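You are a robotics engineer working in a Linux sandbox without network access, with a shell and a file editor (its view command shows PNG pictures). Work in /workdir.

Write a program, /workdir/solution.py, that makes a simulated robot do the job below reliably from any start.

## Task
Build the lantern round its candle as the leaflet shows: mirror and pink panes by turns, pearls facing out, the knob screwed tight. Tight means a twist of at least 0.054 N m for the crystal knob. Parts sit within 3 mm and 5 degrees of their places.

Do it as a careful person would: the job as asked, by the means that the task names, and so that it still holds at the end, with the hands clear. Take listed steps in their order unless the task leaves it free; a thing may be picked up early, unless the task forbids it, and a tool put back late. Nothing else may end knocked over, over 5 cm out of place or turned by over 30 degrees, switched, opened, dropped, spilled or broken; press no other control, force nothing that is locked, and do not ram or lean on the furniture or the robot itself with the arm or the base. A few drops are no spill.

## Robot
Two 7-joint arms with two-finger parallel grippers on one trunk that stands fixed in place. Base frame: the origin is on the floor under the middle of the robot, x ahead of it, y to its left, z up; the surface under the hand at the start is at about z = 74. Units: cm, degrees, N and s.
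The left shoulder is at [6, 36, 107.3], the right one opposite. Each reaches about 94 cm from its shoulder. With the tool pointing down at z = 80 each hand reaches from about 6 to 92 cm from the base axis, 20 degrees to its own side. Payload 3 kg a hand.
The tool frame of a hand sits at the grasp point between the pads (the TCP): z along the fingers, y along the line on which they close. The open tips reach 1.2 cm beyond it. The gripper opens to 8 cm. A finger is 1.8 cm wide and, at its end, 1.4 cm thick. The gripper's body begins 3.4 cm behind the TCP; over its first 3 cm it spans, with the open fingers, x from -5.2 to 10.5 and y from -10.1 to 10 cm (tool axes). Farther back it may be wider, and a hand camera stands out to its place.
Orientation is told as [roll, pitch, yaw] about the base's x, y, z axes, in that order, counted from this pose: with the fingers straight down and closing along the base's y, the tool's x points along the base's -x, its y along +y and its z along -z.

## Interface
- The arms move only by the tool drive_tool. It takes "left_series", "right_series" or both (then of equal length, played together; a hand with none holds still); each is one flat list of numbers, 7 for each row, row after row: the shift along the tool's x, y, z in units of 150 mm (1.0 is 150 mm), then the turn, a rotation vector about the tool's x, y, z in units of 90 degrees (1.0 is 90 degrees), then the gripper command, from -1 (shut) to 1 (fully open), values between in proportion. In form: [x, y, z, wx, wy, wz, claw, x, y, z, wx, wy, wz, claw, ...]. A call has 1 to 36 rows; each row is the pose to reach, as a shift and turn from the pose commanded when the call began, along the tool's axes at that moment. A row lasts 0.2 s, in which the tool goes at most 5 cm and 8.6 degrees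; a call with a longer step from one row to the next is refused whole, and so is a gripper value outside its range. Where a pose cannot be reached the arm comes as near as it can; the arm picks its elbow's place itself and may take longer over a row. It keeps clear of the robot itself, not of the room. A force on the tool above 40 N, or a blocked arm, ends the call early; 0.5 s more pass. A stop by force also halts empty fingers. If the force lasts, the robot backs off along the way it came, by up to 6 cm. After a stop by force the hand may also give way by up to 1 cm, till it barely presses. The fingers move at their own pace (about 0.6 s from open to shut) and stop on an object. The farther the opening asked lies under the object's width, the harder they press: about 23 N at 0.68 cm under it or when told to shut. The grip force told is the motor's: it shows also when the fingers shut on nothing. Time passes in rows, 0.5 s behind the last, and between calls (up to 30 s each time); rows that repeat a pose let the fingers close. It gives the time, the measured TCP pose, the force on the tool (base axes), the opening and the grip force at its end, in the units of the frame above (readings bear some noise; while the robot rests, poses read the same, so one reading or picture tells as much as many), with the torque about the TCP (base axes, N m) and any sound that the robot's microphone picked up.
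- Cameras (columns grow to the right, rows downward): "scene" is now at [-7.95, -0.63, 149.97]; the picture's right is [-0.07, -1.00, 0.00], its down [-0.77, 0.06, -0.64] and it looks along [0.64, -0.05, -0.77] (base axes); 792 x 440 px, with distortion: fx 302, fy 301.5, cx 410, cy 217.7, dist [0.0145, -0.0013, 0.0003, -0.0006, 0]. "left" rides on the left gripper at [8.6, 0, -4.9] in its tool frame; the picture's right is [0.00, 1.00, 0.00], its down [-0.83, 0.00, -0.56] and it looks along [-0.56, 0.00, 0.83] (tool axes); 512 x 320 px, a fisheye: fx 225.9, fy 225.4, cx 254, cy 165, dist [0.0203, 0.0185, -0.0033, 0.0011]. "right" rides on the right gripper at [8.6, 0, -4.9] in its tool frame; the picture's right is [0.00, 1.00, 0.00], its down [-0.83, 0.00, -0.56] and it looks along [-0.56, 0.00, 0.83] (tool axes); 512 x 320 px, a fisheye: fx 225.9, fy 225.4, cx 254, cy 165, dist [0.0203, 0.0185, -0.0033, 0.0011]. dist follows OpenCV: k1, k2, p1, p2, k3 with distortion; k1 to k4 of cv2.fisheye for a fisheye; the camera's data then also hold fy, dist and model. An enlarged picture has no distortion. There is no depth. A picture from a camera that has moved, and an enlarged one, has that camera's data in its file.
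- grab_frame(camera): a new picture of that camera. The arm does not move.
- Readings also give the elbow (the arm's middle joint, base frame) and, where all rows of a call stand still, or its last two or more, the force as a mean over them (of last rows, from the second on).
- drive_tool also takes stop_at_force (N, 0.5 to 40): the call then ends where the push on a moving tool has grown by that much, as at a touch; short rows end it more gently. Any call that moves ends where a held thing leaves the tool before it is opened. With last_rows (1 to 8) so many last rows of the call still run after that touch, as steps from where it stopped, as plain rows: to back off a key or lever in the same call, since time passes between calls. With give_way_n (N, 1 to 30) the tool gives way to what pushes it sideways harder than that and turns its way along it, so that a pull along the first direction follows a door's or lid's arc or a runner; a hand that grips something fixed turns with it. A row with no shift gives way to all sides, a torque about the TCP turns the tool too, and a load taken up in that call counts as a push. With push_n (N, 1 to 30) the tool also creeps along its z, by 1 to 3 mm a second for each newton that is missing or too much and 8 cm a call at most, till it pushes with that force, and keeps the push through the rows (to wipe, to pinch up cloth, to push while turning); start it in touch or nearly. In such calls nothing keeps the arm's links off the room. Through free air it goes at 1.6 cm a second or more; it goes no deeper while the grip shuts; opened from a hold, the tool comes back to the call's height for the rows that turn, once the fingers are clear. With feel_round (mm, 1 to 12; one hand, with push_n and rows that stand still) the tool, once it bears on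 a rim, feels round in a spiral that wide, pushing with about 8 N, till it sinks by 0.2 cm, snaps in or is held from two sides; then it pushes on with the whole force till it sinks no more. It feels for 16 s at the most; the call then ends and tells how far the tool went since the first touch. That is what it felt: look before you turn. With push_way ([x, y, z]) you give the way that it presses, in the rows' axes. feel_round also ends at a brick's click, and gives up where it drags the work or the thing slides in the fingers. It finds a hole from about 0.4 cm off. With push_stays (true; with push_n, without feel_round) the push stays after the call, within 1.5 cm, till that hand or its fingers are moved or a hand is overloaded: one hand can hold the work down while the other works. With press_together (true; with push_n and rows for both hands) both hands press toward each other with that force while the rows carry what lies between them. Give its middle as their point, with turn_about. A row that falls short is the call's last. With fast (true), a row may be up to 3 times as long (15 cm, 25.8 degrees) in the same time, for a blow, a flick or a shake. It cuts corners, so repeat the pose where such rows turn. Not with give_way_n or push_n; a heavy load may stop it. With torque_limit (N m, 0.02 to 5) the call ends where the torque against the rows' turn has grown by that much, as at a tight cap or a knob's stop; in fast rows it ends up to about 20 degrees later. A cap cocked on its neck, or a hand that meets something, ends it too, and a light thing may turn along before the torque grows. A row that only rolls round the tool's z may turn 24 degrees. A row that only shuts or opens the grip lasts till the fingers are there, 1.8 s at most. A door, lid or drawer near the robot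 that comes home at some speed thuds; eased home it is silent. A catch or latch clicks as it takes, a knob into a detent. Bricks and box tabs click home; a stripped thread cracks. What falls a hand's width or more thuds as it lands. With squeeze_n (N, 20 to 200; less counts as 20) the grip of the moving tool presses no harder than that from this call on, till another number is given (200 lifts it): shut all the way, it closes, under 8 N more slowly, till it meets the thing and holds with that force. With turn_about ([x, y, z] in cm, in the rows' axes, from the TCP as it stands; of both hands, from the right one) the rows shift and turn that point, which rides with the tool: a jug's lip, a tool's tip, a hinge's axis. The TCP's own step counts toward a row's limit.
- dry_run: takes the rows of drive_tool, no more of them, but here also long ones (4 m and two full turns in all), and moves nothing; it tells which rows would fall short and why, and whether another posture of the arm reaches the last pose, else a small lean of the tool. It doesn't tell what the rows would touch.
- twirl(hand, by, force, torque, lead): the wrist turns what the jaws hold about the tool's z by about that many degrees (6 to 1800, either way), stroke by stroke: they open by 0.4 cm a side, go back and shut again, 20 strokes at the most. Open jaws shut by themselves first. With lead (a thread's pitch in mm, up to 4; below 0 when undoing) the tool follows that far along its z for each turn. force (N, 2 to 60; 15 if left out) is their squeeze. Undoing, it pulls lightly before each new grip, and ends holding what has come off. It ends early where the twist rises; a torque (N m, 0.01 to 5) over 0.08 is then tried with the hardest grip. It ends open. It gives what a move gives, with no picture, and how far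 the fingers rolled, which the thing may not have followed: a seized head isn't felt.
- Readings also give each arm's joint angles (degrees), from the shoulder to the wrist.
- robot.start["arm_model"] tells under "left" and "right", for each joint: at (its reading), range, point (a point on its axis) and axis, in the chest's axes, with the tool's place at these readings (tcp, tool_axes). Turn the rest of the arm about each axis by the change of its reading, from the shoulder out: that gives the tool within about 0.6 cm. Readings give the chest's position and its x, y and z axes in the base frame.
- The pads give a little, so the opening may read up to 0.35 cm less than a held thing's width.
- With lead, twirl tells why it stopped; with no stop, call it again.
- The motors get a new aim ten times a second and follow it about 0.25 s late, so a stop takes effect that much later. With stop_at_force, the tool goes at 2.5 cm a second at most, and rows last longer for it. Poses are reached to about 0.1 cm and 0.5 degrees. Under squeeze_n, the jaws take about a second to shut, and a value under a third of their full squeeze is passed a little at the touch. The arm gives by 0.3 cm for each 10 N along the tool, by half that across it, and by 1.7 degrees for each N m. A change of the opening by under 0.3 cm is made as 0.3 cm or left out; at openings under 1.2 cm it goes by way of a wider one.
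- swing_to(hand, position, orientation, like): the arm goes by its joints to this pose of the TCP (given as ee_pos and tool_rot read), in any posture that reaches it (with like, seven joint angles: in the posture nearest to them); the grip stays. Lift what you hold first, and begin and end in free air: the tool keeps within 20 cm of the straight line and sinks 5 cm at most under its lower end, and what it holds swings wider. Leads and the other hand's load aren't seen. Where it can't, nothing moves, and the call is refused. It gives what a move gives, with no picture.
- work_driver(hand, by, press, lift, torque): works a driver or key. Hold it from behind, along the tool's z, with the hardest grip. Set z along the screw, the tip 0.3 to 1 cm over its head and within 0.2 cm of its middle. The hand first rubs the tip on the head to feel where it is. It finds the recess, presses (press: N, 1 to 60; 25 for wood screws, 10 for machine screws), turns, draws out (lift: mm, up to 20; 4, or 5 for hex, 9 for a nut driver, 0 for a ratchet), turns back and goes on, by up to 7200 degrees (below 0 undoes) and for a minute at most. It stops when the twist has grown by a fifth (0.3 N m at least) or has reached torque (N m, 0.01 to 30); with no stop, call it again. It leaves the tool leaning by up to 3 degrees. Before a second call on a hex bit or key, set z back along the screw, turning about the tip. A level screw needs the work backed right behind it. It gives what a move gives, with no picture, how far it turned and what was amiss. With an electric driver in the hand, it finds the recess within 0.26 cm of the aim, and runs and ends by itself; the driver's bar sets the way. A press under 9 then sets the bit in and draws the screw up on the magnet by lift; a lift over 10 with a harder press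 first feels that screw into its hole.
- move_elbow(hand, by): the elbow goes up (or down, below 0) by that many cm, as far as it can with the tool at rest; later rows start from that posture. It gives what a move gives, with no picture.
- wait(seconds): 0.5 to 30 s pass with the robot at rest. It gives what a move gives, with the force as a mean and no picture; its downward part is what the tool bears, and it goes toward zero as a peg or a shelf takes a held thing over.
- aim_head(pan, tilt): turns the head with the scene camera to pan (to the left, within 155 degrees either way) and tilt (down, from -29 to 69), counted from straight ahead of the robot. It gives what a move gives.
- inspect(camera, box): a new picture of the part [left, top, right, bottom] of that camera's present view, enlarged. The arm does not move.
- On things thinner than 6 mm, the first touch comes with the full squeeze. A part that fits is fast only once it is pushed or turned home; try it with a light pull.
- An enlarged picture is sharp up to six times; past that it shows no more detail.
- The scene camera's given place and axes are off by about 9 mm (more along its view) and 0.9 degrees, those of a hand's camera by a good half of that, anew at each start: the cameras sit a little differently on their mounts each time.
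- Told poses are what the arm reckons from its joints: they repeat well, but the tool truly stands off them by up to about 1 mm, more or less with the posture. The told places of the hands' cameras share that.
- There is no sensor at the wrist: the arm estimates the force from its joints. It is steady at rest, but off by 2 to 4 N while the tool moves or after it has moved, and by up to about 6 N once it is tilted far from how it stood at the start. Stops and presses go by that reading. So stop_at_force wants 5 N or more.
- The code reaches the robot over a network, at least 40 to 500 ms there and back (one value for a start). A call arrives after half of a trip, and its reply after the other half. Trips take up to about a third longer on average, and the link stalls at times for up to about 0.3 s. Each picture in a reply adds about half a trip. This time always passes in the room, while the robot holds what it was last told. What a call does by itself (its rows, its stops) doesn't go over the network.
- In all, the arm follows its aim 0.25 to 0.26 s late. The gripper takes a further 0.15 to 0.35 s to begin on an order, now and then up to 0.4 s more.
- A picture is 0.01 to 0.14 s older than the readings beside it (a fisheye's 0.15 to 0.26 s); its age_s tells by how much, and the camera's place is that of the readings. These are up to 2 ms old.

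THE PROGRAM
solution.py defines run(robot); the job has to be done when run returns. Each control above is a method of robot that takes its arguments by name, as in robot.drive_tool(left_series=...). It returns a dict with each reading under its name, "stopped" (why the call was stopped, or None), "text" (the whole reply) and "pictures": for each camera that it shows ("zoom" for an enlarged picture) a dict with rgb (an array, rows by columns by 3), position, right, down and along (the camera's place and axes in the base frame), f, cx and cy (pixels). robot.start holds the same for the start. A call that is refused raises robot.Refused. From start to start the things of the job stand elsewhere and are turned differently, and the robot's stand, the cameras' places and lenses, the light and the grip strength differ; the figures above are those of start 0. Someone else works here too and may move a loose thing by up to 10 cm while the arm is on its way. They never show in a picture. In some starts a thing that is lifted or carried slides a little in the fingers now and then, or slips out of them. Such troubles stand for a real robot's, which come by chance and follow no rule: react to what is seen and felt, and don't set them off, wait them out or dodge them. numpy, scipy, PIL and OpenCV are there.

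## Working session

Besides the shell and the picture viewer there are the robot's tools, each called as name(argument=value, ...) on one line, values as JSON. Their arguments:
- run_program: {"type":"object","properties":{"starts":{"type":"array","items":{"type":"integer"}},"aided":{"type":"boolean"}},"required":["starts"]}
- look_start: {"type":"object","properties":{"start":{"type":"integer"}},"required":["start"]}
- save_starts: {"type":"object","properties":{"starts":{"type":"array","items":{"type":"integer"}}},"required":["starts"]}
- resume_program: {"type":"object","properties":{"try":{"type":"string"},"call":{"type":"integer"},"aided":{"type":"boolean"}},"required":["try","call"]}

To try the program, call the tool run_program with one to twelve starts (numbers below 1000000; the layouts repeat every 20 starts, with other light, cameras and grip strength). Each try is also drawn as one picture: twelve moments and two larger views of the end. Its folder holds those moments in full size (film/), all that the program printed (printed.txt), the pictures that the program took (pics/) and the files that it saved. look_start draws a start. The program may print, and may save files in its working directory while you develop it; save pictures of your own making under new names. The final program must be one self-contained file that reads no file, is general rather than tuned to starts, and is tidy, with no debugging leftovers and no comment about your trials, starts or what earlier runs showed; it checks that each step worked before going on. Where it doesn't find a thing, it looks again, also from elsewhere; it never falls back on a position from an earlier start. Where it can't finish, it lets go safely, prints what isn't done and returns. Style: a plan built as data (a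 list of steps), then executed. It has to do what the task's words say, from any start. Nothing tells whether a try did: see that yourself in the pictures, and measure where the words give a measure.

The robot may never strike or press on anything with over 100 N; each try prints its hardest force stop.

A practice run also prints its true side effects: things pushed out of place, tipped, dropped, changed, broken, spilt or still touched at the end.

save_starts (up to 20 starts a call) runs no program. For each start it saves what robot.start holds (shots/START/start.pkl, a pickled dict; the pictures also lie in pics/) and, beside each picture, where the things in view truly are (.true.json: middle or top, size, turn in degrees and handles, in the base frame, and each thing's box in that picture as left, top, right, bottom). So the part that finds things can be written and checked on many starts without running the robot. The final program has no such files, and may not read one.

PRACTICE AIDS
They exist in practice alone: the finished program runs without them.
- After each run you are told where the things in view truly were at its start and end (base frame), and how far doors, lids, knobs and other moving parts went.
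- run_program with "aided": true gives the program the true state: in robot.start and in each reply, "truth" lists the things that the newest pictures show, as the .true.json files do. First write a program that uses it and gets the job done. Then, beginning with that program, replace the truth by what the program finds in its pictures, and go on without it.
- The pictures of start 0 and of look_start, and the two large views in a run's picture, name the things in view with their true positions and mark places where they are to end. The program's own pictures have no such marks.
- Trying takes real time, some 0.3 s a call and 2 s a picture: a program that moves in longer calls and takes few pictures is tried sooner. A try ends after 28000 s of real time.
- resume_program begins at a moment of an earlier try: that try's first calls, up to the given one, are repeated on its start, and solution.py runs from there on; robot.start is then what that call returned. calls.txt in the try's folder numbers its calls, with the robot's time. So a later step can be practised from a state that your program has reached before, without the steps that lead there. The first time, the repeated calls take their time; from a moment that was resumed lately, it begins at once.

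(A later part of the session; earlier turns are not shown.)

run_program(starts=[46,47,48,49,50,52,53,55,57,58,59,60], aided=true)

```text
start 46: the program ran to its end; ended at 455 s after 320 calls; force stops 0; side effects: none; picture: runs/015_start46/film.png
truly, at the start (base frame, cm): lantern frame middle [67.7, 7.7, 79.0], turned -136.0 degrees; pillar candle middle [52.7, -12.1, 79.3], turned -92.0 degrees; mirror pane middle [63.2, 38.3, 79.9], turned -91.0 degrees; pink pane middle [63.0, 30.3, 79.9], turned -91.0 degrees; mirror pane middle [57.2, 38.4, 79.9], turned -91.0 degrees; pink pane middle [57.0, 30.4, 79.9], turned -91.0 degrees; mirror pane middle [51.2, 38.5, 79.9], turned -91.0 degrees; pink pane middle [51.0, 30.5, 79.9], turned -91.0 degrees; lantern roof middle [67.1, -13.3, 78.8], turned 141.0 degrees; crystal knob middle [52.3, -18.5, 76.2], turned -19.0 degrees; pane stand middle [57.3, 34.4, 75.3], turned -91.0 degrees; roof stand middle [60.1, -16.4, 74.9], turned -92.0 degrees
truly, at the end (base frame, cm): lantern frame middle [67.7, 7.7, 79.0], turned -136.0 degrees; pillar candle middle [67.7, 7.6, 79.5], turned -63.0 degrees; mirror pane middle [72.5, 8.9, 80.5], turned 104.0 degrees; pink pane middle [71.2, 4.1, 80.5], turned 44.0 degrees; mirror pane middle [66.3, 2.9, 80.5], turned -15.0 degrees; pink pane middle [57.0, 30.4, 79.9], turned -91.0 degrees; mirror pane middle [64.3, 11.3, 80.5], turned -136.0 degrees; pink pane middle [50.9, 30.5, 79.9], turned -91.0 degrees; lantern roof middle [67.1, -13.3, 78.8], turned 141.0 degrees; crystal knob middle [52.3, -18.5, 76.2], turned -19.0 degrees; pane stand middle [57.2, 34.4, 75.3], turned -91.0 degrees

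start 47: the program ran to its end; ended at 910 s after 511 calls; force stops 0; side effects: none; picture: runs/015_start47/film.png
truly, at the start (base frame, cm): lantern frame middle [51.3, 1.3, 79.0], turned 117.0 degrees; pillar candle middle [36.5, -18.3, 79.3], turned -89.0 degrees; mirror pane middle [48.5, 28.4, 79.9], turned -109.0 degrees; pink pane middle [45.9, 20.9, 79.9], turned -109.0 degrees; mirror pane middle [42.8, 30.4, 79.9], turned -109.0 degrees; pink pane middle [40.2, 22.8, 79.9], turned -109.0 degrees; mirror pane middle [37.1, 32.4, 79.9], turned -109.0 degrees; pink pane middle [34.5, 24.8, 79.9], turned -109.0 degrees; lantern roof middle [53.1, -17.0, 78.7], turned -15.0 degrees; crystal knob middle [40.8, -24.0, 76.2], turned 173.0 degrees; pane stand middle [41.7, 26.6, 75.3], turned -109.0 degrees; roof stand middle [44.0, -22.2, 74.9], turned -89.0 degrees; lantern leaflet middle [78.7, 20.9, 87.3], turned -88.0 degrees
truly, at the end (base frame, cm): lantern frame middle [51.4, 1.3, 79.0], turned 116.0 degrees; pillar candle middle [51.3, 1.3, 79.5], turned -108.0 degrees; mirror pane middle [55.9, 3.5, 80.5], turned 116.0 degrees; pink pane middle [55.6, -1.5, 80.5], turned 56.0 degrees; mirror pane middle [51.0, -3.8, 80.5], turned -4.0 degrees; pink pane middle [46.9, -1.0, 80.5], turned -64.0 degrees; mirror pane middle [47.2, 4.1, 80.5], turned -124.0 degrees; pink pane middle [51.7, 6.2, 80.5], turned 176.0 degrees; lantern roof middle [51.3, 1.2, 87.0], turned -65.0 degrees; crystal knob middle [51.3, 1.2, 91.9], turned 131.0 degrees; pane stand middle [41.6, 26.6, 75.3], turned -109.0 degrees; roof stand middle [44.0, -22.2, 74.9], turned -89.0 degrees

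start 48: the program ran to its end; ended at 895 s after 525 calls; force stops 0; side effects: none; picture: runs/015_start48/film.png
truly, at the start (base frame, cm): lantern frame middle [58.3, -8.0, 79.0], turned 108.0 degrees; pillar candle middle [50.8, -28.7, 79.3], turned -86.0 degrees; mirror pane middle [63.5, 15.4, 79.9], turned -98.0 degrees; pink pane middle [62.3, 7.4, 79.9], turned -98.0 degrees; mirror pane middle [57.5, 16.2, 79.9], turned -98.0 degrees; pink pane middle [56.4, 8.3, 79.9], turned -98.0 degrees; mirror pane middle [51.6, 17.0, 79.9], turned -98.0 degrees; pink pane middle [50.5, 9.1, 79.9], turned -98.0 degrees; lantern roof middle [65.1, -38.3, 78.8], turned -37.0 degrees; crystal knob middle [52.3, -39.8, 76.2], turned 170.0 degrees; pane stand middle [57.1, 12.2, 75.3], turned -98.0 degrees; roof stand middle [58.6, -32.2, 74.9], turned -86.0 degrees; lantern leaflet middle [89.8, 12.5, 87.3], turned -78.0 degrees
truly, at the end (base frame, cm): lantern frame middle [58.3, -8.0, 79.0], turned 108.0 degrees; pillar candle middle [58.4, -8.1, 79.5], turned -98.0 degrees; mirror pane middle [63.1, -6.5, 80.5], turned 108.0 degrees; pink pane middle [62.0, -11.4, 80.5], turned 48.0 degrees; mirror pane middle [57.3, -12.9, 80.5], turned -12.0 degrees; pink pane middle [53.6, -9.5, 80.5], turned -72.0 degrees; mirror pane middle [54.7, -4.7, 80.5], turned -132.0 degrees; pink pane middle [59.4, -3.2, 80.5], turned 168.0 degrees; lantern roof middle [58.3, -8.0, 87.0], turned -13.0 degrees; crystal knob middle [58.3, -8.0, 91.9], turned 18.0 degrees; roof stand middle [58.6, -32.2, 74.9], turned -86.0 degrees

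start 49: the program ran to its end; ended at 852 s after 462 calls; force stops 0; side effects: none; picture: runs/015_start49/film.png
truly, at the start (base frame, cm): lantern frame middle [58.0, 1.8, 79.0], turned -33.0 degrees; pillar candle middle [51.4, -26.8, 79.3], turned 152.0 degrees; mirror pane middle [62.9, 28.7, 79.9], turned -83.0 degrees; pink pane middle [63.8, 20.8, 79.9], turned -83.0 degrees; mirror pane middle [56.9, 28.0, 79.9], turned -83.0 degrees; pink pane middle [57.9, 20.1, 79.9], turned -83.0 degrees; mirror pane middle [51.0, 27.3, 79.9], turned -83.0 degrees; pink pane middle [51.9, 19.4, 79.9], turned -83.0 degrees; lantern roof middle [65.8, -27.4, 78.8], turned -27.0 degrees; crystal knob middle [52.9, -33.4, 76.8], turned -81.0 degrees; pane stand middle [57.6, 24.1, 75.3], turned -83.0 degrees; roof stand middle [59.5, -27.3, 74.9], turned -81.0 degrees
truly, at the end (base frame, cm): lantern frame middle [58.0, 1.8, 79.0], turned -34.0 degrees; pillar candle middle [58.0, 1.8, 79.5], turned 178.0 degrees; mirror pane middle [60.7, 5.9, 80.5], turned 145.0 degrees; pink pane middle [63.0, 1.4, 80.5], turned 86.0 degrees; mirror pane middle [60.2, -2.7, 80.5], turned 25.0 degrees; pink pane middle [55.2, -2.4, 80.5], turned -34.0 degrees; mirror pane middle [53.0, 2.1, 80.5], turned -94.0 degrees; pink pane middle [55.8, 6.3, 80.5], turned -154.0 degrees; lantern roof middle [58.0, 1.8, 87.0], turned 25.0 degrees; crystal knob middle [58.0, 1.8, 91.9], turned -37.0 degrees; roof stand middle [59.5, -27.3, 74.9], turned -81.0 degrees; pane stand middle [57.6, 24.1, 75.3], turned -83.0 degrees

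start 50: the program ran to its end; ended at 429 s after 278 calls; force stops 0; side effects: none; picture: runs/015_start50/film.png
truly, at the start (base frame, cm): lantern frame middle [55.0, -1.5, 79.0], turned 56.0 degrees; pillar candle middle [46.0, -23.1, 79.3], turned -93.0 degrees; mirror pane middle [62.0, 25.2, 79.9], turned -90.0 degrees; pink pane middle [62.0, 17.2, 79.9], turned -90.0 degrees; mirror pane middle [56.0, 25.2, 79.9], turned -90.0 degrees; pink pane middle [56.0, 17.2, 79.9], turned -90.0 degrees; mirror pane middle [50.0, 25.2, 79.9], turned -90.0 degrees; pink pane middle [50.0, 17.2, 79.9], turned -90.0 degrees; lantern roof middle [58.3, -27.9, 78.8], turned -93.0 degrees; crystal knob middle [47.5, -34.9, 76.2], turned 155.0 degrees; roof stand middle [53.3, -27.6, 74.9], turned -93.0 degrees; pane stand middle [56.2, 21.2, 75.3], turned -90.0 degrees; lantern leaflet middle [85.8, 24.9, 87.3], turned -85.0 degrees
truly, at the end (base frame, cm): lantern frame middle [55.0, -1.5, 79.0], turned 56.0 degrees; pillar candle middle [54.9, -1.5, 79.5], turned -99.0 degrees; mirror pane middle [59.4, 0.6, 80.5], turned 115.0 degrees; pink pane middle [62.0, 17.2, 79.9], turned -90.0 degrees; mirror pane middle [54.3, 4.4, 77.1], turned 12.0 degrees; pink pane middle [56.0, 17.2, 79.9], turned -90.0 degrees; mirror pane middle [54.6, -6.5, 80.5], turned -4.0 degrees; pink pane middle [50.0, 17.2, 79.9], turned -90.0 degrees; lantern roof middle [58.3, -27.9, 78.8], turned -93.0 degrees; crystal knob middle [47.5, -34.9, 76.2], turned 155.0 degrees; roof stand middle [53.3, -27.6, 74.9], turned -93.0 degrees

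start 52: the program ran to its end; ended at 455 s after 282 calls; force stops 0; side effects: none; picture: runs/015_start52/film.png
truly, at the start (base frame, cm): lantern frame middle [54.3, -16.0, 79.0], turned 57.0 degrees; pillar candle middle [41.7, -32.7, 79.3], turned -106.0 degrees; mirror pane middle [54.1, 13.5, 79.9], turned -90.0 degrees; pink pane middle [54.0, 5.5, 79.9], turned -90.0 degrees; mirror pane middle [48.1, 13.5, 79.9], turned -90.0 degrees; pink pane middle [48.0, 5.5, 79.9], turned -90.0 degrees; mirror pane middle [42.1, 13.5, 79.9], turned -90.0 degrees; pink pane middle [42.0, 5.5, 79.9], turned -90.0 degrees; lantern roof middle [57.1, -45.6, 78.8], turned -179.0 degrees; crystal knob middle [46.8, -41.6, 76.2], turned 27.0 degrees; lantern leaflet middle [78.9, 18.3, 87.3], turned -79.0 degrees; pane stand middle [48.3, 9.5, 75.3], turned -90.0 degrees; roof stand middle [50.6, -37.1, 74.9], turned -87.0 degrees
truly, at the end (base frame, cm): lantern frame middle [54.3, -16.0, 79.0], turned 57.0 degrees; pillar candle middle [54.3, -16.0, 79.5], turned -93.0 degrees; mirror pane middle [58.8, -13.7, 80.5], turned 117.0 degrees; pink pane middle [54.0, 5.5, 79.9], turned -90.0 degrees; mirror pane middle [44.8, -5.7, 74.3], turned -115.0 degrees; pink pane middle [48.0, 5.5, 79.9], turned -90.0 degrees; mirror pane middle [54.1, -21.0, 80.5], turned -4.0 degrees; pink pane middle [42.0, 5.5, 79.9], turned -90.0 degrees; lantern roof middle [57.1, -45.6, 78.8], turned -179.0 degrees; crystal knob middle [46.8, -41.6, 76.2], turned 27.0 degrees; roof stand middle [50.6, -37.1, 74.9], turned -87.0 degrees

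start 53: the program ran to its end; ended at 834 s after 484 calls; force stops 0; side effects: none; picture: runs/015_start53/film.png
truly, at the start (base frame, cm): lantern frame middle [69.7, 4.4, 79.0], turned 68.0 degrees; pillar candle middle [59.5, -17.2, 79.3], turned -7.0 degrees; mirror pane middle [66.8, 30.1, 79.9], turned -84.0 degrees; pink pane middle [67.6, 22.2, 79.9], turned -84.0 degrees; mirror pane middle [60.8, 29.5, 79.9], turned -84.0 degrees; pink pane middle [61.7, 21.5, 79.9], turned -84.0 degrees; mirror pane middle [54.8, 28.8, 79.9], turned -84.0 degrees; pink pane middle [55.7, 20.8, 79.9], turned -84.0 degrees; lantern roof middle [67.1, -27.0, 78.8], turned 68.0 degrees; crystal knob middle [56.5, -23.9, 76.8], turned -117.0 degrees; roof stand middle [65.5, -22.8, 74.9], turned -117.0 degrees; pane stand middle [61.4, 25.5, 75.3], turned -84.0 degrees
truly, at the end (base frame, cm): lantern frame middle [69.7, 4.4, 79.0], turned 67.0 degrees; pillar candle middle [69.7, 4.5, 79.5], turned 0.0 degrees; mirror pane middle [73.7, 7.4, 80.5], turned 127.0 degrees; pink pane middle [74.3, 2.5, 80.5], turned 67.0 degrees; mirror pane middle [70.3, -0.5, 80.5], turned 7.0 degrees; pink pane middle [65.7, 1.3, 80.5], turned -53.0 degrees; mirror pane middle [65.0, 6.4, 80.5], turned -112.0 degrees; pink pane middle [69.0, 9.4, 80.5], turned -173.0 degrees; lantern roof middle [69.6, 4.4, 87.0], turned 67.0 degrees; crystal knob middle [69.6, 4.4, 91.9], turned -110.0 degrees

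start 55: the program ran to its end; ended at 468 s after 328 calls; force stops 0; side effects: none; picture: runs/015_start55/film.png
truly, at the start (base frame, cm): lantern frame middle [50.4, -3.0, 79.0], turned -57.0 degrees; pillar candle middle [43.8, -21.6, 79.3], turned -84.0 degrees; mirror pane middle [56.6, 24.1, 79.9], turned -115.0 degrees; pink pane middle [53.3, 16.8, 79.9], turned -115.0 degrees; mirror pane middle [51.1, 26.6, 79.9], turned -115.0 degrees; pink pane middle [47.8, 19.3, 79.9], turned -115.0 degrees; mirror pane middle [45.7, 29.1, 79.9], turned -115.0 degrees; pink pane middle [42.4, 21.8, 79.9], turned -115.0 degrees; lantern roof middle [55.7, -30.0, 78.8], turned -99.0 degrees; crystal knob middle [44.3, -32.4, 76.2], turned 73.0 degrees; roof stand middle [50.8, -29.2, 74.9], turned -99.0 degrees; pane stand middle [49.6, 22.9, 75.3], turned -115.0 degrees; lantern leaflet middle [80.0, 30.1, 87.3], turned -85.0 degrees
truly, at the end (base frame, cm): lantern frame middle [50.6, -3.1, 79.0], turned -55.0 degrees; pillar candle middle [50.5, -3.1, 79.5], turned -94.0 degrees; mirror pane middle [54.6, -0.3, 80.5], turned 125.0 degrees; pink pane middle [53.2, 16.9, 79.9], turned -115.0 degrees; mirror pane middle [51.0, -8.1, 80.5], turned 5.0 degrees; pink pane middle [47.7, 19.4, 79.9], turned -115.0 degrees; mirror pane middle [46.0, -1.0, 80.5], turned -115.0 degrees; pink pane middle [54.7, -5.1, 80.5], turned -116.0 degrees; lantern roof middle [55.7, -30.0, 78.8], turned -99.0 degrees; crystal knob middle [44.3, -32.4, 76.2], turned 73.0 degrees; roof stand middle [50.8, -29.2, 74.9], turned -99.0 degrees; pane stand middle [49.6, 22.9, 75.3], turned -115.0 degrees

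start 57: the program ran to its end; ended at 1108 s after 590 calls; force stops 0; side effects: none; picture: runs/015_start57/film.png
truly, at the start (base frame, cm): lantern frame middle [55.2, -3.4, 79.0], turned -174.0 degrees; pillar candle middle [47.2, -24.9, 79.3], turned -82.0 degrees; mirror pane middle [60.4, 22.3, 79.9], turned -104.0 degrees; pink pane middle [58.5, 14.5, 79.9], turned -104.0 degrees; mirror pane middle [54.6, 23.7, 79.9], turned -104.0 degrees; pink pane middle [52.6, 16.0, 79.9], turned -104.0 degrees; mirror pane middle [48.7, 25.2, 79.9], turned -104.0 degrees; pink pane middle [46.8, 17.4, 79.9], turned -104.0 degrees; lantern roof middle [62.6, -19.0, 78.6], turned 105.0 degrees; crystal knob middle [50.8, -32.4, 76.2], turned -177.0 degrees; pane stand middle [53.8, 19.8, 75.3], turned -104.0 degrees; lantern leaflet middle [85.3, 31.2, 87.3], turned -105.0 degrees; roof stand middle [55.2, -27.9, 74.9], turned -82.0 degrees
truly, at the end (base frame, cm): lantern frame middle [55.2, -3.4, 79.0], turned -174.0 degrees; mirror pane middle [59.3, -0.4, 80.5], turned 126.0 degrees; pink pane middle [59.7, -5.4, 80.5], turned 66.0 degrees; mirror pane middle [55.7, -8.3, 80.5], turned 6.0 degrees; pink pane middle [51.1, -6.2, 80.5], turned -54.0 degrees; mirror pane middle [50.6, -1.3, 80.5], turned -114.0 degrees; pink pane middle [54.7, 1.6, 80.5], turned -174.0 degrees; lantern roof middle [55.1, -3.4, 87.0], turned 65.0 degrees; crystal knob middle [55.1, -3.4, 91.9], turned -80.0 degrees; roof stand middle [55.2, -27.9, 74.9], turned -82.0 degrees

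start 58: the program ran to its end; ended at 890 s after 528 calls; force stops 0; side effects: none; picture: runs/015_start58/film.png
truly, at the start (base frame, cm): lantern frame middle [61.7, -2.4, 79.0], turned 68.0 degrees; pillar candle middle [50.5, -22.1, 79.3], turned -80.0 degrees; mirror pane middle [63.3, 26.0, 79.9], turned -96.0 degrees; pink pane middle [62.5, 18.0, 79.9], turned -96.0 degrees; mirror pane middle [57.3, 26.6, 79.9], turned -96.0 degrees; pink pane middle [56.5, 18.6, 79.9], turned -96.0 degrees; mirror pane middle [51.3, 27.2, 79.9], turned -96.0 degrees; pink pane middle [50.5, 19.2, 79.9], turned -96.0 degrees; lantern roof middle [66.7, -28.0, 78.8], turned -108.0 degrees; crystal knob middle [53.6, -31.3, 76.2], turned -142.0 degrees; roof stand middle [58.6, -24.8, 74.9], turned -80.0 degrees; pane stand middle [57.1, 22.6, 75.3], turned -96.0 degrees
truly, at the end (base frame, cm): lantern frame middle [61.7, -2.4, 79.0], turned 68.0 degrees; pillar candle middle [61.6, -2.4, 79.5], turned -73.0 degrees; mirror pane middle [65.6, 0.6, 80.5], turned 128.0 degrees; pink pane middle [66.3, -4.3, 80.5], turned 68.0 degrees; mirror pane middle [62.3, -7.4, 80.5], turned 7.0 degrees; pink pane middle [57.7, -5.5, 80.5], turned -52.0 degrees; mirror pane middle [57.1, -0.5, 80.5], turned -112.0 degrees; pink pane middle [61.0, 2.5, 80.5], turned -172.0 degrees; lantern roof middle [61.7, -2.4, 87.0], turned -114.0 degrees; crystal knob middle [61.7, -2.4, 91.9], turned 125.0 degrees

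start 59: the program ran to its end; ended at 925 s after 512 calls; force stops 0; side effects: none; picture: runs/015_start59/film.png
truly, at the start (base frame, cm): lantern frame middle [65.2, 7.9, 79.0], turned -48.0 degrees; pillar candle middle [53.4, -20.5, 79.3], turned 172.0 degrees; mirror pane middle [65.3, 33.7, 79.9], turned -78.0 degrees; pink pane middle [66.9, 25.8, 79.9], turned -78.0 degrees; mirror pane middle [59.4, 32.5, 79.9], turned -78.0 degrees; pink pane middle [61.0, 24.6, 79.9], turned -78.0 degrees; mirror pane middle [53.5, 31.3, 79.9], turned -78.0 degrees; pink pane middle [55.1, 23.4, 79.9], turned -78.0 degrees; lantern roof middle [68.3, -17.0, 78.7], turned 90.0 degrees; crystal knob middle [52.7, -27.8, 76.2], turned -88.0 degrees; pane stand middle [60.4, 28.6, 75.3], turned -78.0 degrees; roof stand middle [60.2, -24.0, 74.9], turned -75.0 degrees
truly, at the end (base frame, cm): lantern frame middle [65.2, 7.9, 79.0], turned -48.0 degrees; pillar candle middle [65.2, 7.9, 79.5], turned -176.0 degrees; mirror pane middle [68.9, 11.3, 80.5], turned 131.0 degrees; pink pane middle [69.9, 6.4, 80.5], turned 72.0 degrees; mirror pane middle [66.3, 3.0, 80.5], turned 12.0 degrees; pink pane middle [61.5, 4.6, 80.5], turned -48.0 degrees; mirror pane middle [60.4, 9.4, 80.5], turned -108.0 degrees; pink pane middle [64.1, 12.8, 80.5], turned -168.0 degrees; lantern roof middle [65.2, 7.9, 87.0], turned 71.0 degrees; crystal knob middle [65.2, 7.9, 91.9], turned 35.0 degrees; pane stand middle [60.4, 28.6, 75.3], turned -78.0 degrees

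start 60: the program ran to its end; ended at 989 s after 532 calls; force stops 0; side effects: none; picture: runs/015_start60/film.png
truly, at the start (base frame, cm): lantern frame middle [57.9, -9.0, 79.0], turned -22.0 degrees; pillar candle middle [43.4, -28.9, 79.3], turned -86.0 degrees; mirror pane middle [53.5, 18.3, 79.9], turned -112.0 degrees; pink pane middle [50.5, 10.9, 79.9], turned -112.0 degrees; mirror pane middle [48.0, 20.6, 79.9], turned -112.0 degrees; pink pane middle [44.9, 13.2, 79.9], turned -112.0 degrees; mirror pane middle [42.4, 22.9, 79.9], turned -112.0 degrees; pink pane middle [39.4, 15.5, 79.9], turned -112.0 degrees; lantern roof middle [57.1, -26.7, 78.8], turned -14.0 degrees; crystal knob middle [43.5, -40.8, 76.2], turned 44.0 degrees; roof stand middle [51.2, -32.3, 74.9], turned -86.0 degrees; pane stand middle [46.6, 16.8, 75.3], turned -112.0 degrees; lantern leaflet middle [85.4, 15.9, 87.3], turned -77.0 degrees
truly, at the end (base frame, cm): lantern frame middle [57.9, -9.0, 79.0], turned -23.0 degrees; pillar candle middle [57.8, -9.0, 79.5], turned -35.0 degrees; mirror pane middle [62.8, -8.4, 80.5], turned 97.0 degrees; pink pane middle [60.9, -13.0, 80.5], turned 37.0 degrees; mirror pane middle [55.9, -13.6, 80.5], turned -23.0 degrees; pink pane middle [52.9, -9.7, 80.5], turned -83.0 degrees; mirror pane middle [54.9, -5.0, 80.5], turned -142.0 degrees; pink pane middle [59.8, -4.4, 80.5], turned 157.0 degrees; lantern roof middle [57.9, -9.0, 87.0], turned -24.0 degrees; crystal knob middle [57.9, -9.0, 91.9], turned 132.0 degrees; roof stand middle [51.2, -32.3, 74.9], turned -86.0 degrees
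```

```bash
cd /workdir; python3 dev/summary.py 015 | cut -c1-190; python3 dev/track.py 015 | cut -c1-170
```

```text
015/46 slide a pink pane into side 0: the pink pane does not show in its place
015/46 slide a pink pane into side 0: the pink pane stuck 10.6 cm over its place
015/46 slide a pink pane into side 0: the pink pane stuck 10.6 cm over its place
015/46 slide a pink pane into side 0: the pink pane stuck 8.8 cm over its place
015/46 slide a pink pane into side 0: the pink pane stuck 10.6 cm over its place
015/46 Not done: slide a pink pane into side 0; slide a pink pane into side 2; slide a pink pane into side 4; put the roof on; set the knob on the stud; scre
015/47 put the roof on: the roof is no longer where it was
015/48 stand the candle in the ring: the candle is no longer where it was
015/48 slide a pink pane into side 4: no pink pane is left in the stand
015/49 slide a pink pane into side 4: no pink pane is left in the stand
015/50 slide a mirror pane into side 5: the left hand did not get to [55. -6. 98.]: stopped in row 6 (left hand): the held thing left the tool; the commanded
015/50 the mirror pane is not held as it should be
015/50 slide a mirror pane into side 3: no mirror pane is left in the stand
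015/50 slide a mirror pane into side 3: no mirror pane is left in the stand
015/50 slide a mirror pane into side 3: no mirror pane is left in the stand
015/50 slide a mirror pane into side 3: no mirror pane is left in the stand
015/50 slide a mirror pane into side 3: no mirror pane is left in the stand
015/50 Not done: slide a mirror pane into side 3; slide a pink pane into side 0; slide a pink pane into side 2; slide a pink pane into side 4; put the roof o
015/52 slide a mirror pane into side 5: the left hand did not get to [ 54. -21.  98.]: stopped in row 8 (left hand): the held thing left the tool; the comman
015/52 the mirror pane is not held as it should be
015/52 slide a mirror pane into side 3: no mirror pane is left in the stand
015/52 slide a mirror pane into side 3: no mirror pane is left in the stand
015/52 slide a mirror pane into side 3: no mirror pane is left in the stand
015/52 slide a mirror pane into side 3: no mirror pane is left in the stand
015/52 slide a mirror pane into side 3: no mirror pane is left in the stand
015/52 Not done: slide a mirror pane into side 3; slide a pink pane into side 0; slide a pink pane into side 2; slide a pink pane into side 4; put the roof o
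015/53 slide a pink pane into side 4: no pink pane is left in the stand
015/53 slide a pink pane into side 4: no pink pane is left in the stand
015/55 slide a pink pane into side 0: the pink pane stuck 5.4 cm over its place
015/55 slide a pink pane into side 0: the pink pane does not show in its place
015/55 slide a pink pane into side 0: the pink pane stuck 10.7 cm over its place
015/55 slide a pink pane into side 0: the pink pane stuck 10.6 cm over its place
015/55 slide a pink pane into side 0: the pink pane stuck 10.6 cm over its place
015/55 Not done: slide a pink pane into side 0; slide a pink pane into side 2; slide a pink pane into side 4; put the roof on; set the knob on the stud; scre
015/57 slide a pink pane into side 4: no pink pane is left in the stand
015/57 set the knob on the stud: the knob is not held as it should be
015/58 slide a pink pane into side 4: no pink pane is left in the stand
015/58 put the roof on: the roof stuck 0.4 cm over its place
015/59 slide a pink pane into side 4: no pink pane is left in the stand
015/60 stand the candle in the ring: the candle is no longer where it was
015/60 slide a pink pane into side 4: no pink pane is left in the stand
015/60 put the roof on: the roof stuck 0.5 cm over its place
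home_in candle             n 14 share 0.26 (015/60:71) base 0.26 xy 0.12/4.75 (015/60:71) z 0.17/0.27 (015/50:66) tilt 0.0/0.0
home_in frame              n120 share 0.76 (015/59:51) base 0.76 xy 0.53/2.08 (015/59:17) z 0.30/1.63 (015/59:27) tilt 0.3/1.0
home_in knob               n 25 share 0.56 (015/57:439) base 0.56 xy 0.17/10.31 (015/57:439) z 0.22/0.90 (015/57:439) tilt 0.0/80.0
home_in roof               n 17 share 0.22 (015/47:329) base 0.22 xy 0.17/6.91 (015/47:329) z 0.13/0.44 (015/47:329) tilt 0.1/3.2
home_in stand              n102 share 0.68 (015/48:127) base 0.68 xy 0.11/0.26 (015/48:252) z 0.04/0.18 (015/60:132) tilt 0.0/0.0
identify candle            n 14 share 0.80 (015/60:67) base 0.80 xy 0.12/0.40 (015/60:82) z 0.17/0.27 (015/50:62) tilt 0.0/0.0
identify frame             n 24 share 0.79 (015/47:14) base 0.79 xy 0.52/1.83 (015/59:14) z 0.31/1.30 (015/59:14) tilt 0.3/0.9
identify knob              n 23 share 0.84 (015/47:427) base 0.84 xy 0.15/0.39 (015/60:457) z 0.21/0.33 (015/57:512) tilt 0.0/0.0
identify roof              n  9 share 0.83 (015/49:346) base 0.83 xy 0.15/0.28 (015/60:359) z 0.13/0.23 (015/48:358) tilt 0.1/0.2
identify stand             n 38 share 0.80 (015/57:109) base 0.80 xy 0.10/0.22 (015/48:118) z 0.04/0.15 (015/48:289) tilt 0.0/0.0
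pair candle hover          n 12 share 0.85 (015/46:85) base 0.76 xy 0.05/0.09 (015/48:96) z 0.08/0.13 (015/47:85) tilt 0.2/0.5
pair candle seat           n 12 share 0.74 (015/59:95) base 0.77 xy 0.06/0.10 (015/48:107) z 0.06/0.12 (015/60:112) tilt 0.2/0.6
pair knob hover            n 41 share 0.88 (015/48:485) base 0.80 xy 0.01/0.12 (015/47:445) z 0.08/0.11 (015/59:471) tilt 0.0/2.6
pair knob seat             n  8 share 0.89 (015/48:478) base 0.84 xy 0.01/0.02 (015/60:494) z 0.10/0.10 (015/47:464) tilt 0.0/0.0
pair mirror pane hover     n 34 share 0.79 (015/48:145) base 0.80 xy 0.06/0.14 (015/55:192) z 0.02/1.83 (015/48:145) tilt 0.3/0.9
pair mirror pane seat      n 34 share 0.68 (015/55:145) base 0.82 xy 0.06/0.24 (015/57:207) z 0.01/0.03 (015/52:186) tilt 0.3/1.6
pair pink pane hover       n 39 share 0.51 (015/55:248) base 0.79 xy 0.07/0.59 (015/55:221) z 0.04/1.86 (015/46:227) tilt 0.4/2.6
pair pink pane seat        n 26 share 0.61 (015/57:267) base 0.82 xy 0.07/0.59 (015/55:261) z 0.04/0.50 (015/55:261) tilt 0.5/1.4
pair roof hover            n 10 share 0.81 (015/59:364) base 0.65 xy 0.04/0.09 (015/59:364) z 0.03/0.07 (015/57:364) tilt 0.3/0.5
015_start46
  [290] t410.8 in hand pink pane: [-0.04 -0.2   3.81] tilt 0 -> [-0.01 -0.2   3.74] tilt 3 z 97.8 
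015_start47
  [327] t498.9 moved lantern roof [ 4.8  5.  -0.3] yaw -15.0->-18.0 tilt 8->5 hands {'left': 74.0, 'right': 7.2}
  [350] t533.8 in hand lantern roof: [-0.15 -0.05  2.63] tilt 5 -> [-0.17  0.01  2.66] tilt 0 z 98.7 
015_start48
015_start49
  [356] t555.5 in hand lantern roof: [-0.01 -0.09  2.49] tilt 0 -> [ 0.04 -0.02  3.07] tilt 0 z 98.6 
015_start50
  [150] t227.8 in hand mirror pane: [-0.05 -0.14  3.87] tilt 0 -> [ 0.02 -0.11  6.31] tilt 1 z 98.1 
  [151] t229.4 LOST mirror pane z 98.0 stopped in row 6 (left hand): the held thing left the tool; the commanded pose is now the measured one
  [151] t229.4 moved mirror pane [-4.   3.2 -2.9] yaw 115.0->-28.0 tilt 0->76 hands {'left': 20.4, 'right': 39.5}
  [152] t231.0 moved mirror pane [-1.1  0.6 -0.5] yaw -28.0->12.0 tilt 76->78 hands {'left': 21.3, 'right': 41.2}
015_start52
  [157] t245.5 LOST mirror pane z 97.8 stopped in row 8 (left hand): the held thing left the tool; the commanded pose is now the measured one
  [157] t245.5 moved mirror pane [-14.    8.   -6.1] yaw 117.0->-115.0 tilt 0->89 hands {'left': 18.7, 'right': 39.7}
015_start53
  [128] t192.8 in hand mirror pane: [-0.19  0.18  3.73] tilt 0 -> [0.05 0.26 3.78] tilt 0 z 97.8 
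  [158] t234.8 in hand mirror pane: [ 0.06 -0.22  3.77] tilt 0 -> [-0.14 -0.08  3.75] tilt 0 z 97.8 
  [218] t316.8 in hand pink pane: [ 0.2  -0.17  3.63] tilt 0 -> [-0.04 -0.19  3.63] tilt 0 z 97.6 
015_start55
  [222] t328.6 in hand pink pane: [ 0.11 -0.18  3.61] tilt 0 -> [ 0.11 -0.18  3.57] tilt 3 z 97.7 
  [233] t342.9 in hand pink pane: [ 0.08 -0.19  3.62] tilt 4 -> [ 0.04 -0.16  3.55] tilt 0 z 97.8 
  [319] t450.6 in hand pink pane: [-0.16 -0.16  3.64] tilt 0 -> [ 0.05 -0.21  3.67] tilt 0 z 98.1 
  [324] t457.8 moved pink pane [ 0.3 -0.2  0. ] yaw -115.0->-115.0 tilt 0->4 hands {'left': 3.6, 'right': 49.7}
  [325] t459.1 moved pink pane [-0.3  0.2 -2. ] yaw -115.0->-115.0 tilt 4->1 hands {'left': 7.1, 'right': 49.5}
015_start57
  [357] t594.9 in hand lantern roof: [0.1  0.06 2.57] tilt 7 -> [0.1  0.   2.56] tilt 0 z 98.7 
  [437] t731.9 moved crystal knob [ 1.6 -6.6 -0.5] yaw -10.0->15.0 tilt 0->77 hands {'left': 54.8, 'right': 5.4}
  [438] t733.2 moved crystal knob [ 1.3 -2.8 -0.1] yaw 15.0->29.0 tilt 77->80 hands {'left': 60.7, 'right': 9.1}
015_start58
  [353] t509.8 in hand lantern roof: [0.11 0.02 2.56] tilt 0 -> [ 0.1  -0.01  3.1 ] tilt 1 z 98.6 
  [363] t524.8 in hand lantern roof: [0.05 0.01 3.13] tilt 0 -> [0.07 0.08 3.53] tilt 0 z 90.5 stopped in row 19 (right hand): the forc
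015_start59
  [216] t334.3 in hand pink pane: [-0.1  -0.23  3.82] tilt 0 -> [-0.12 -0.21  5.42] tilt 0 z 86.6 
  [218] t340.2 in hand pink pane: [-0.09 -0.2   5.43] tilt 0 -> [-0.17 -0.16  5.76] tilt 0 z 97.9 
  [357] t554.1 in hand lantern roof: [-0.06  0.02  2.63] tilt 8 -> [-0.06 -0.04  2.57] tilt 1 z 98.7 
015_start60
  [69] t111.5 moved pillar candle [ 2.2 -6.3  0. ] yaw -86.0->-87.0 tilt 0->0 hands {'left': 83.9, 'right': 6.3}
  [368] t591.6 in hand lantern roof: [ 0.27 -0.03  2.4 ] tilt 0 -> [0.31 0.03 2.66] tilt 0 z 97.9 
  [378] t609.9 in hand lantern roof: [0.39 0.01 2.6 ] tilt 0 -> [ 0.28 -0.08  3.13] tilt 0 z 90.2 stopped in row 19 (right hand): the forc
```

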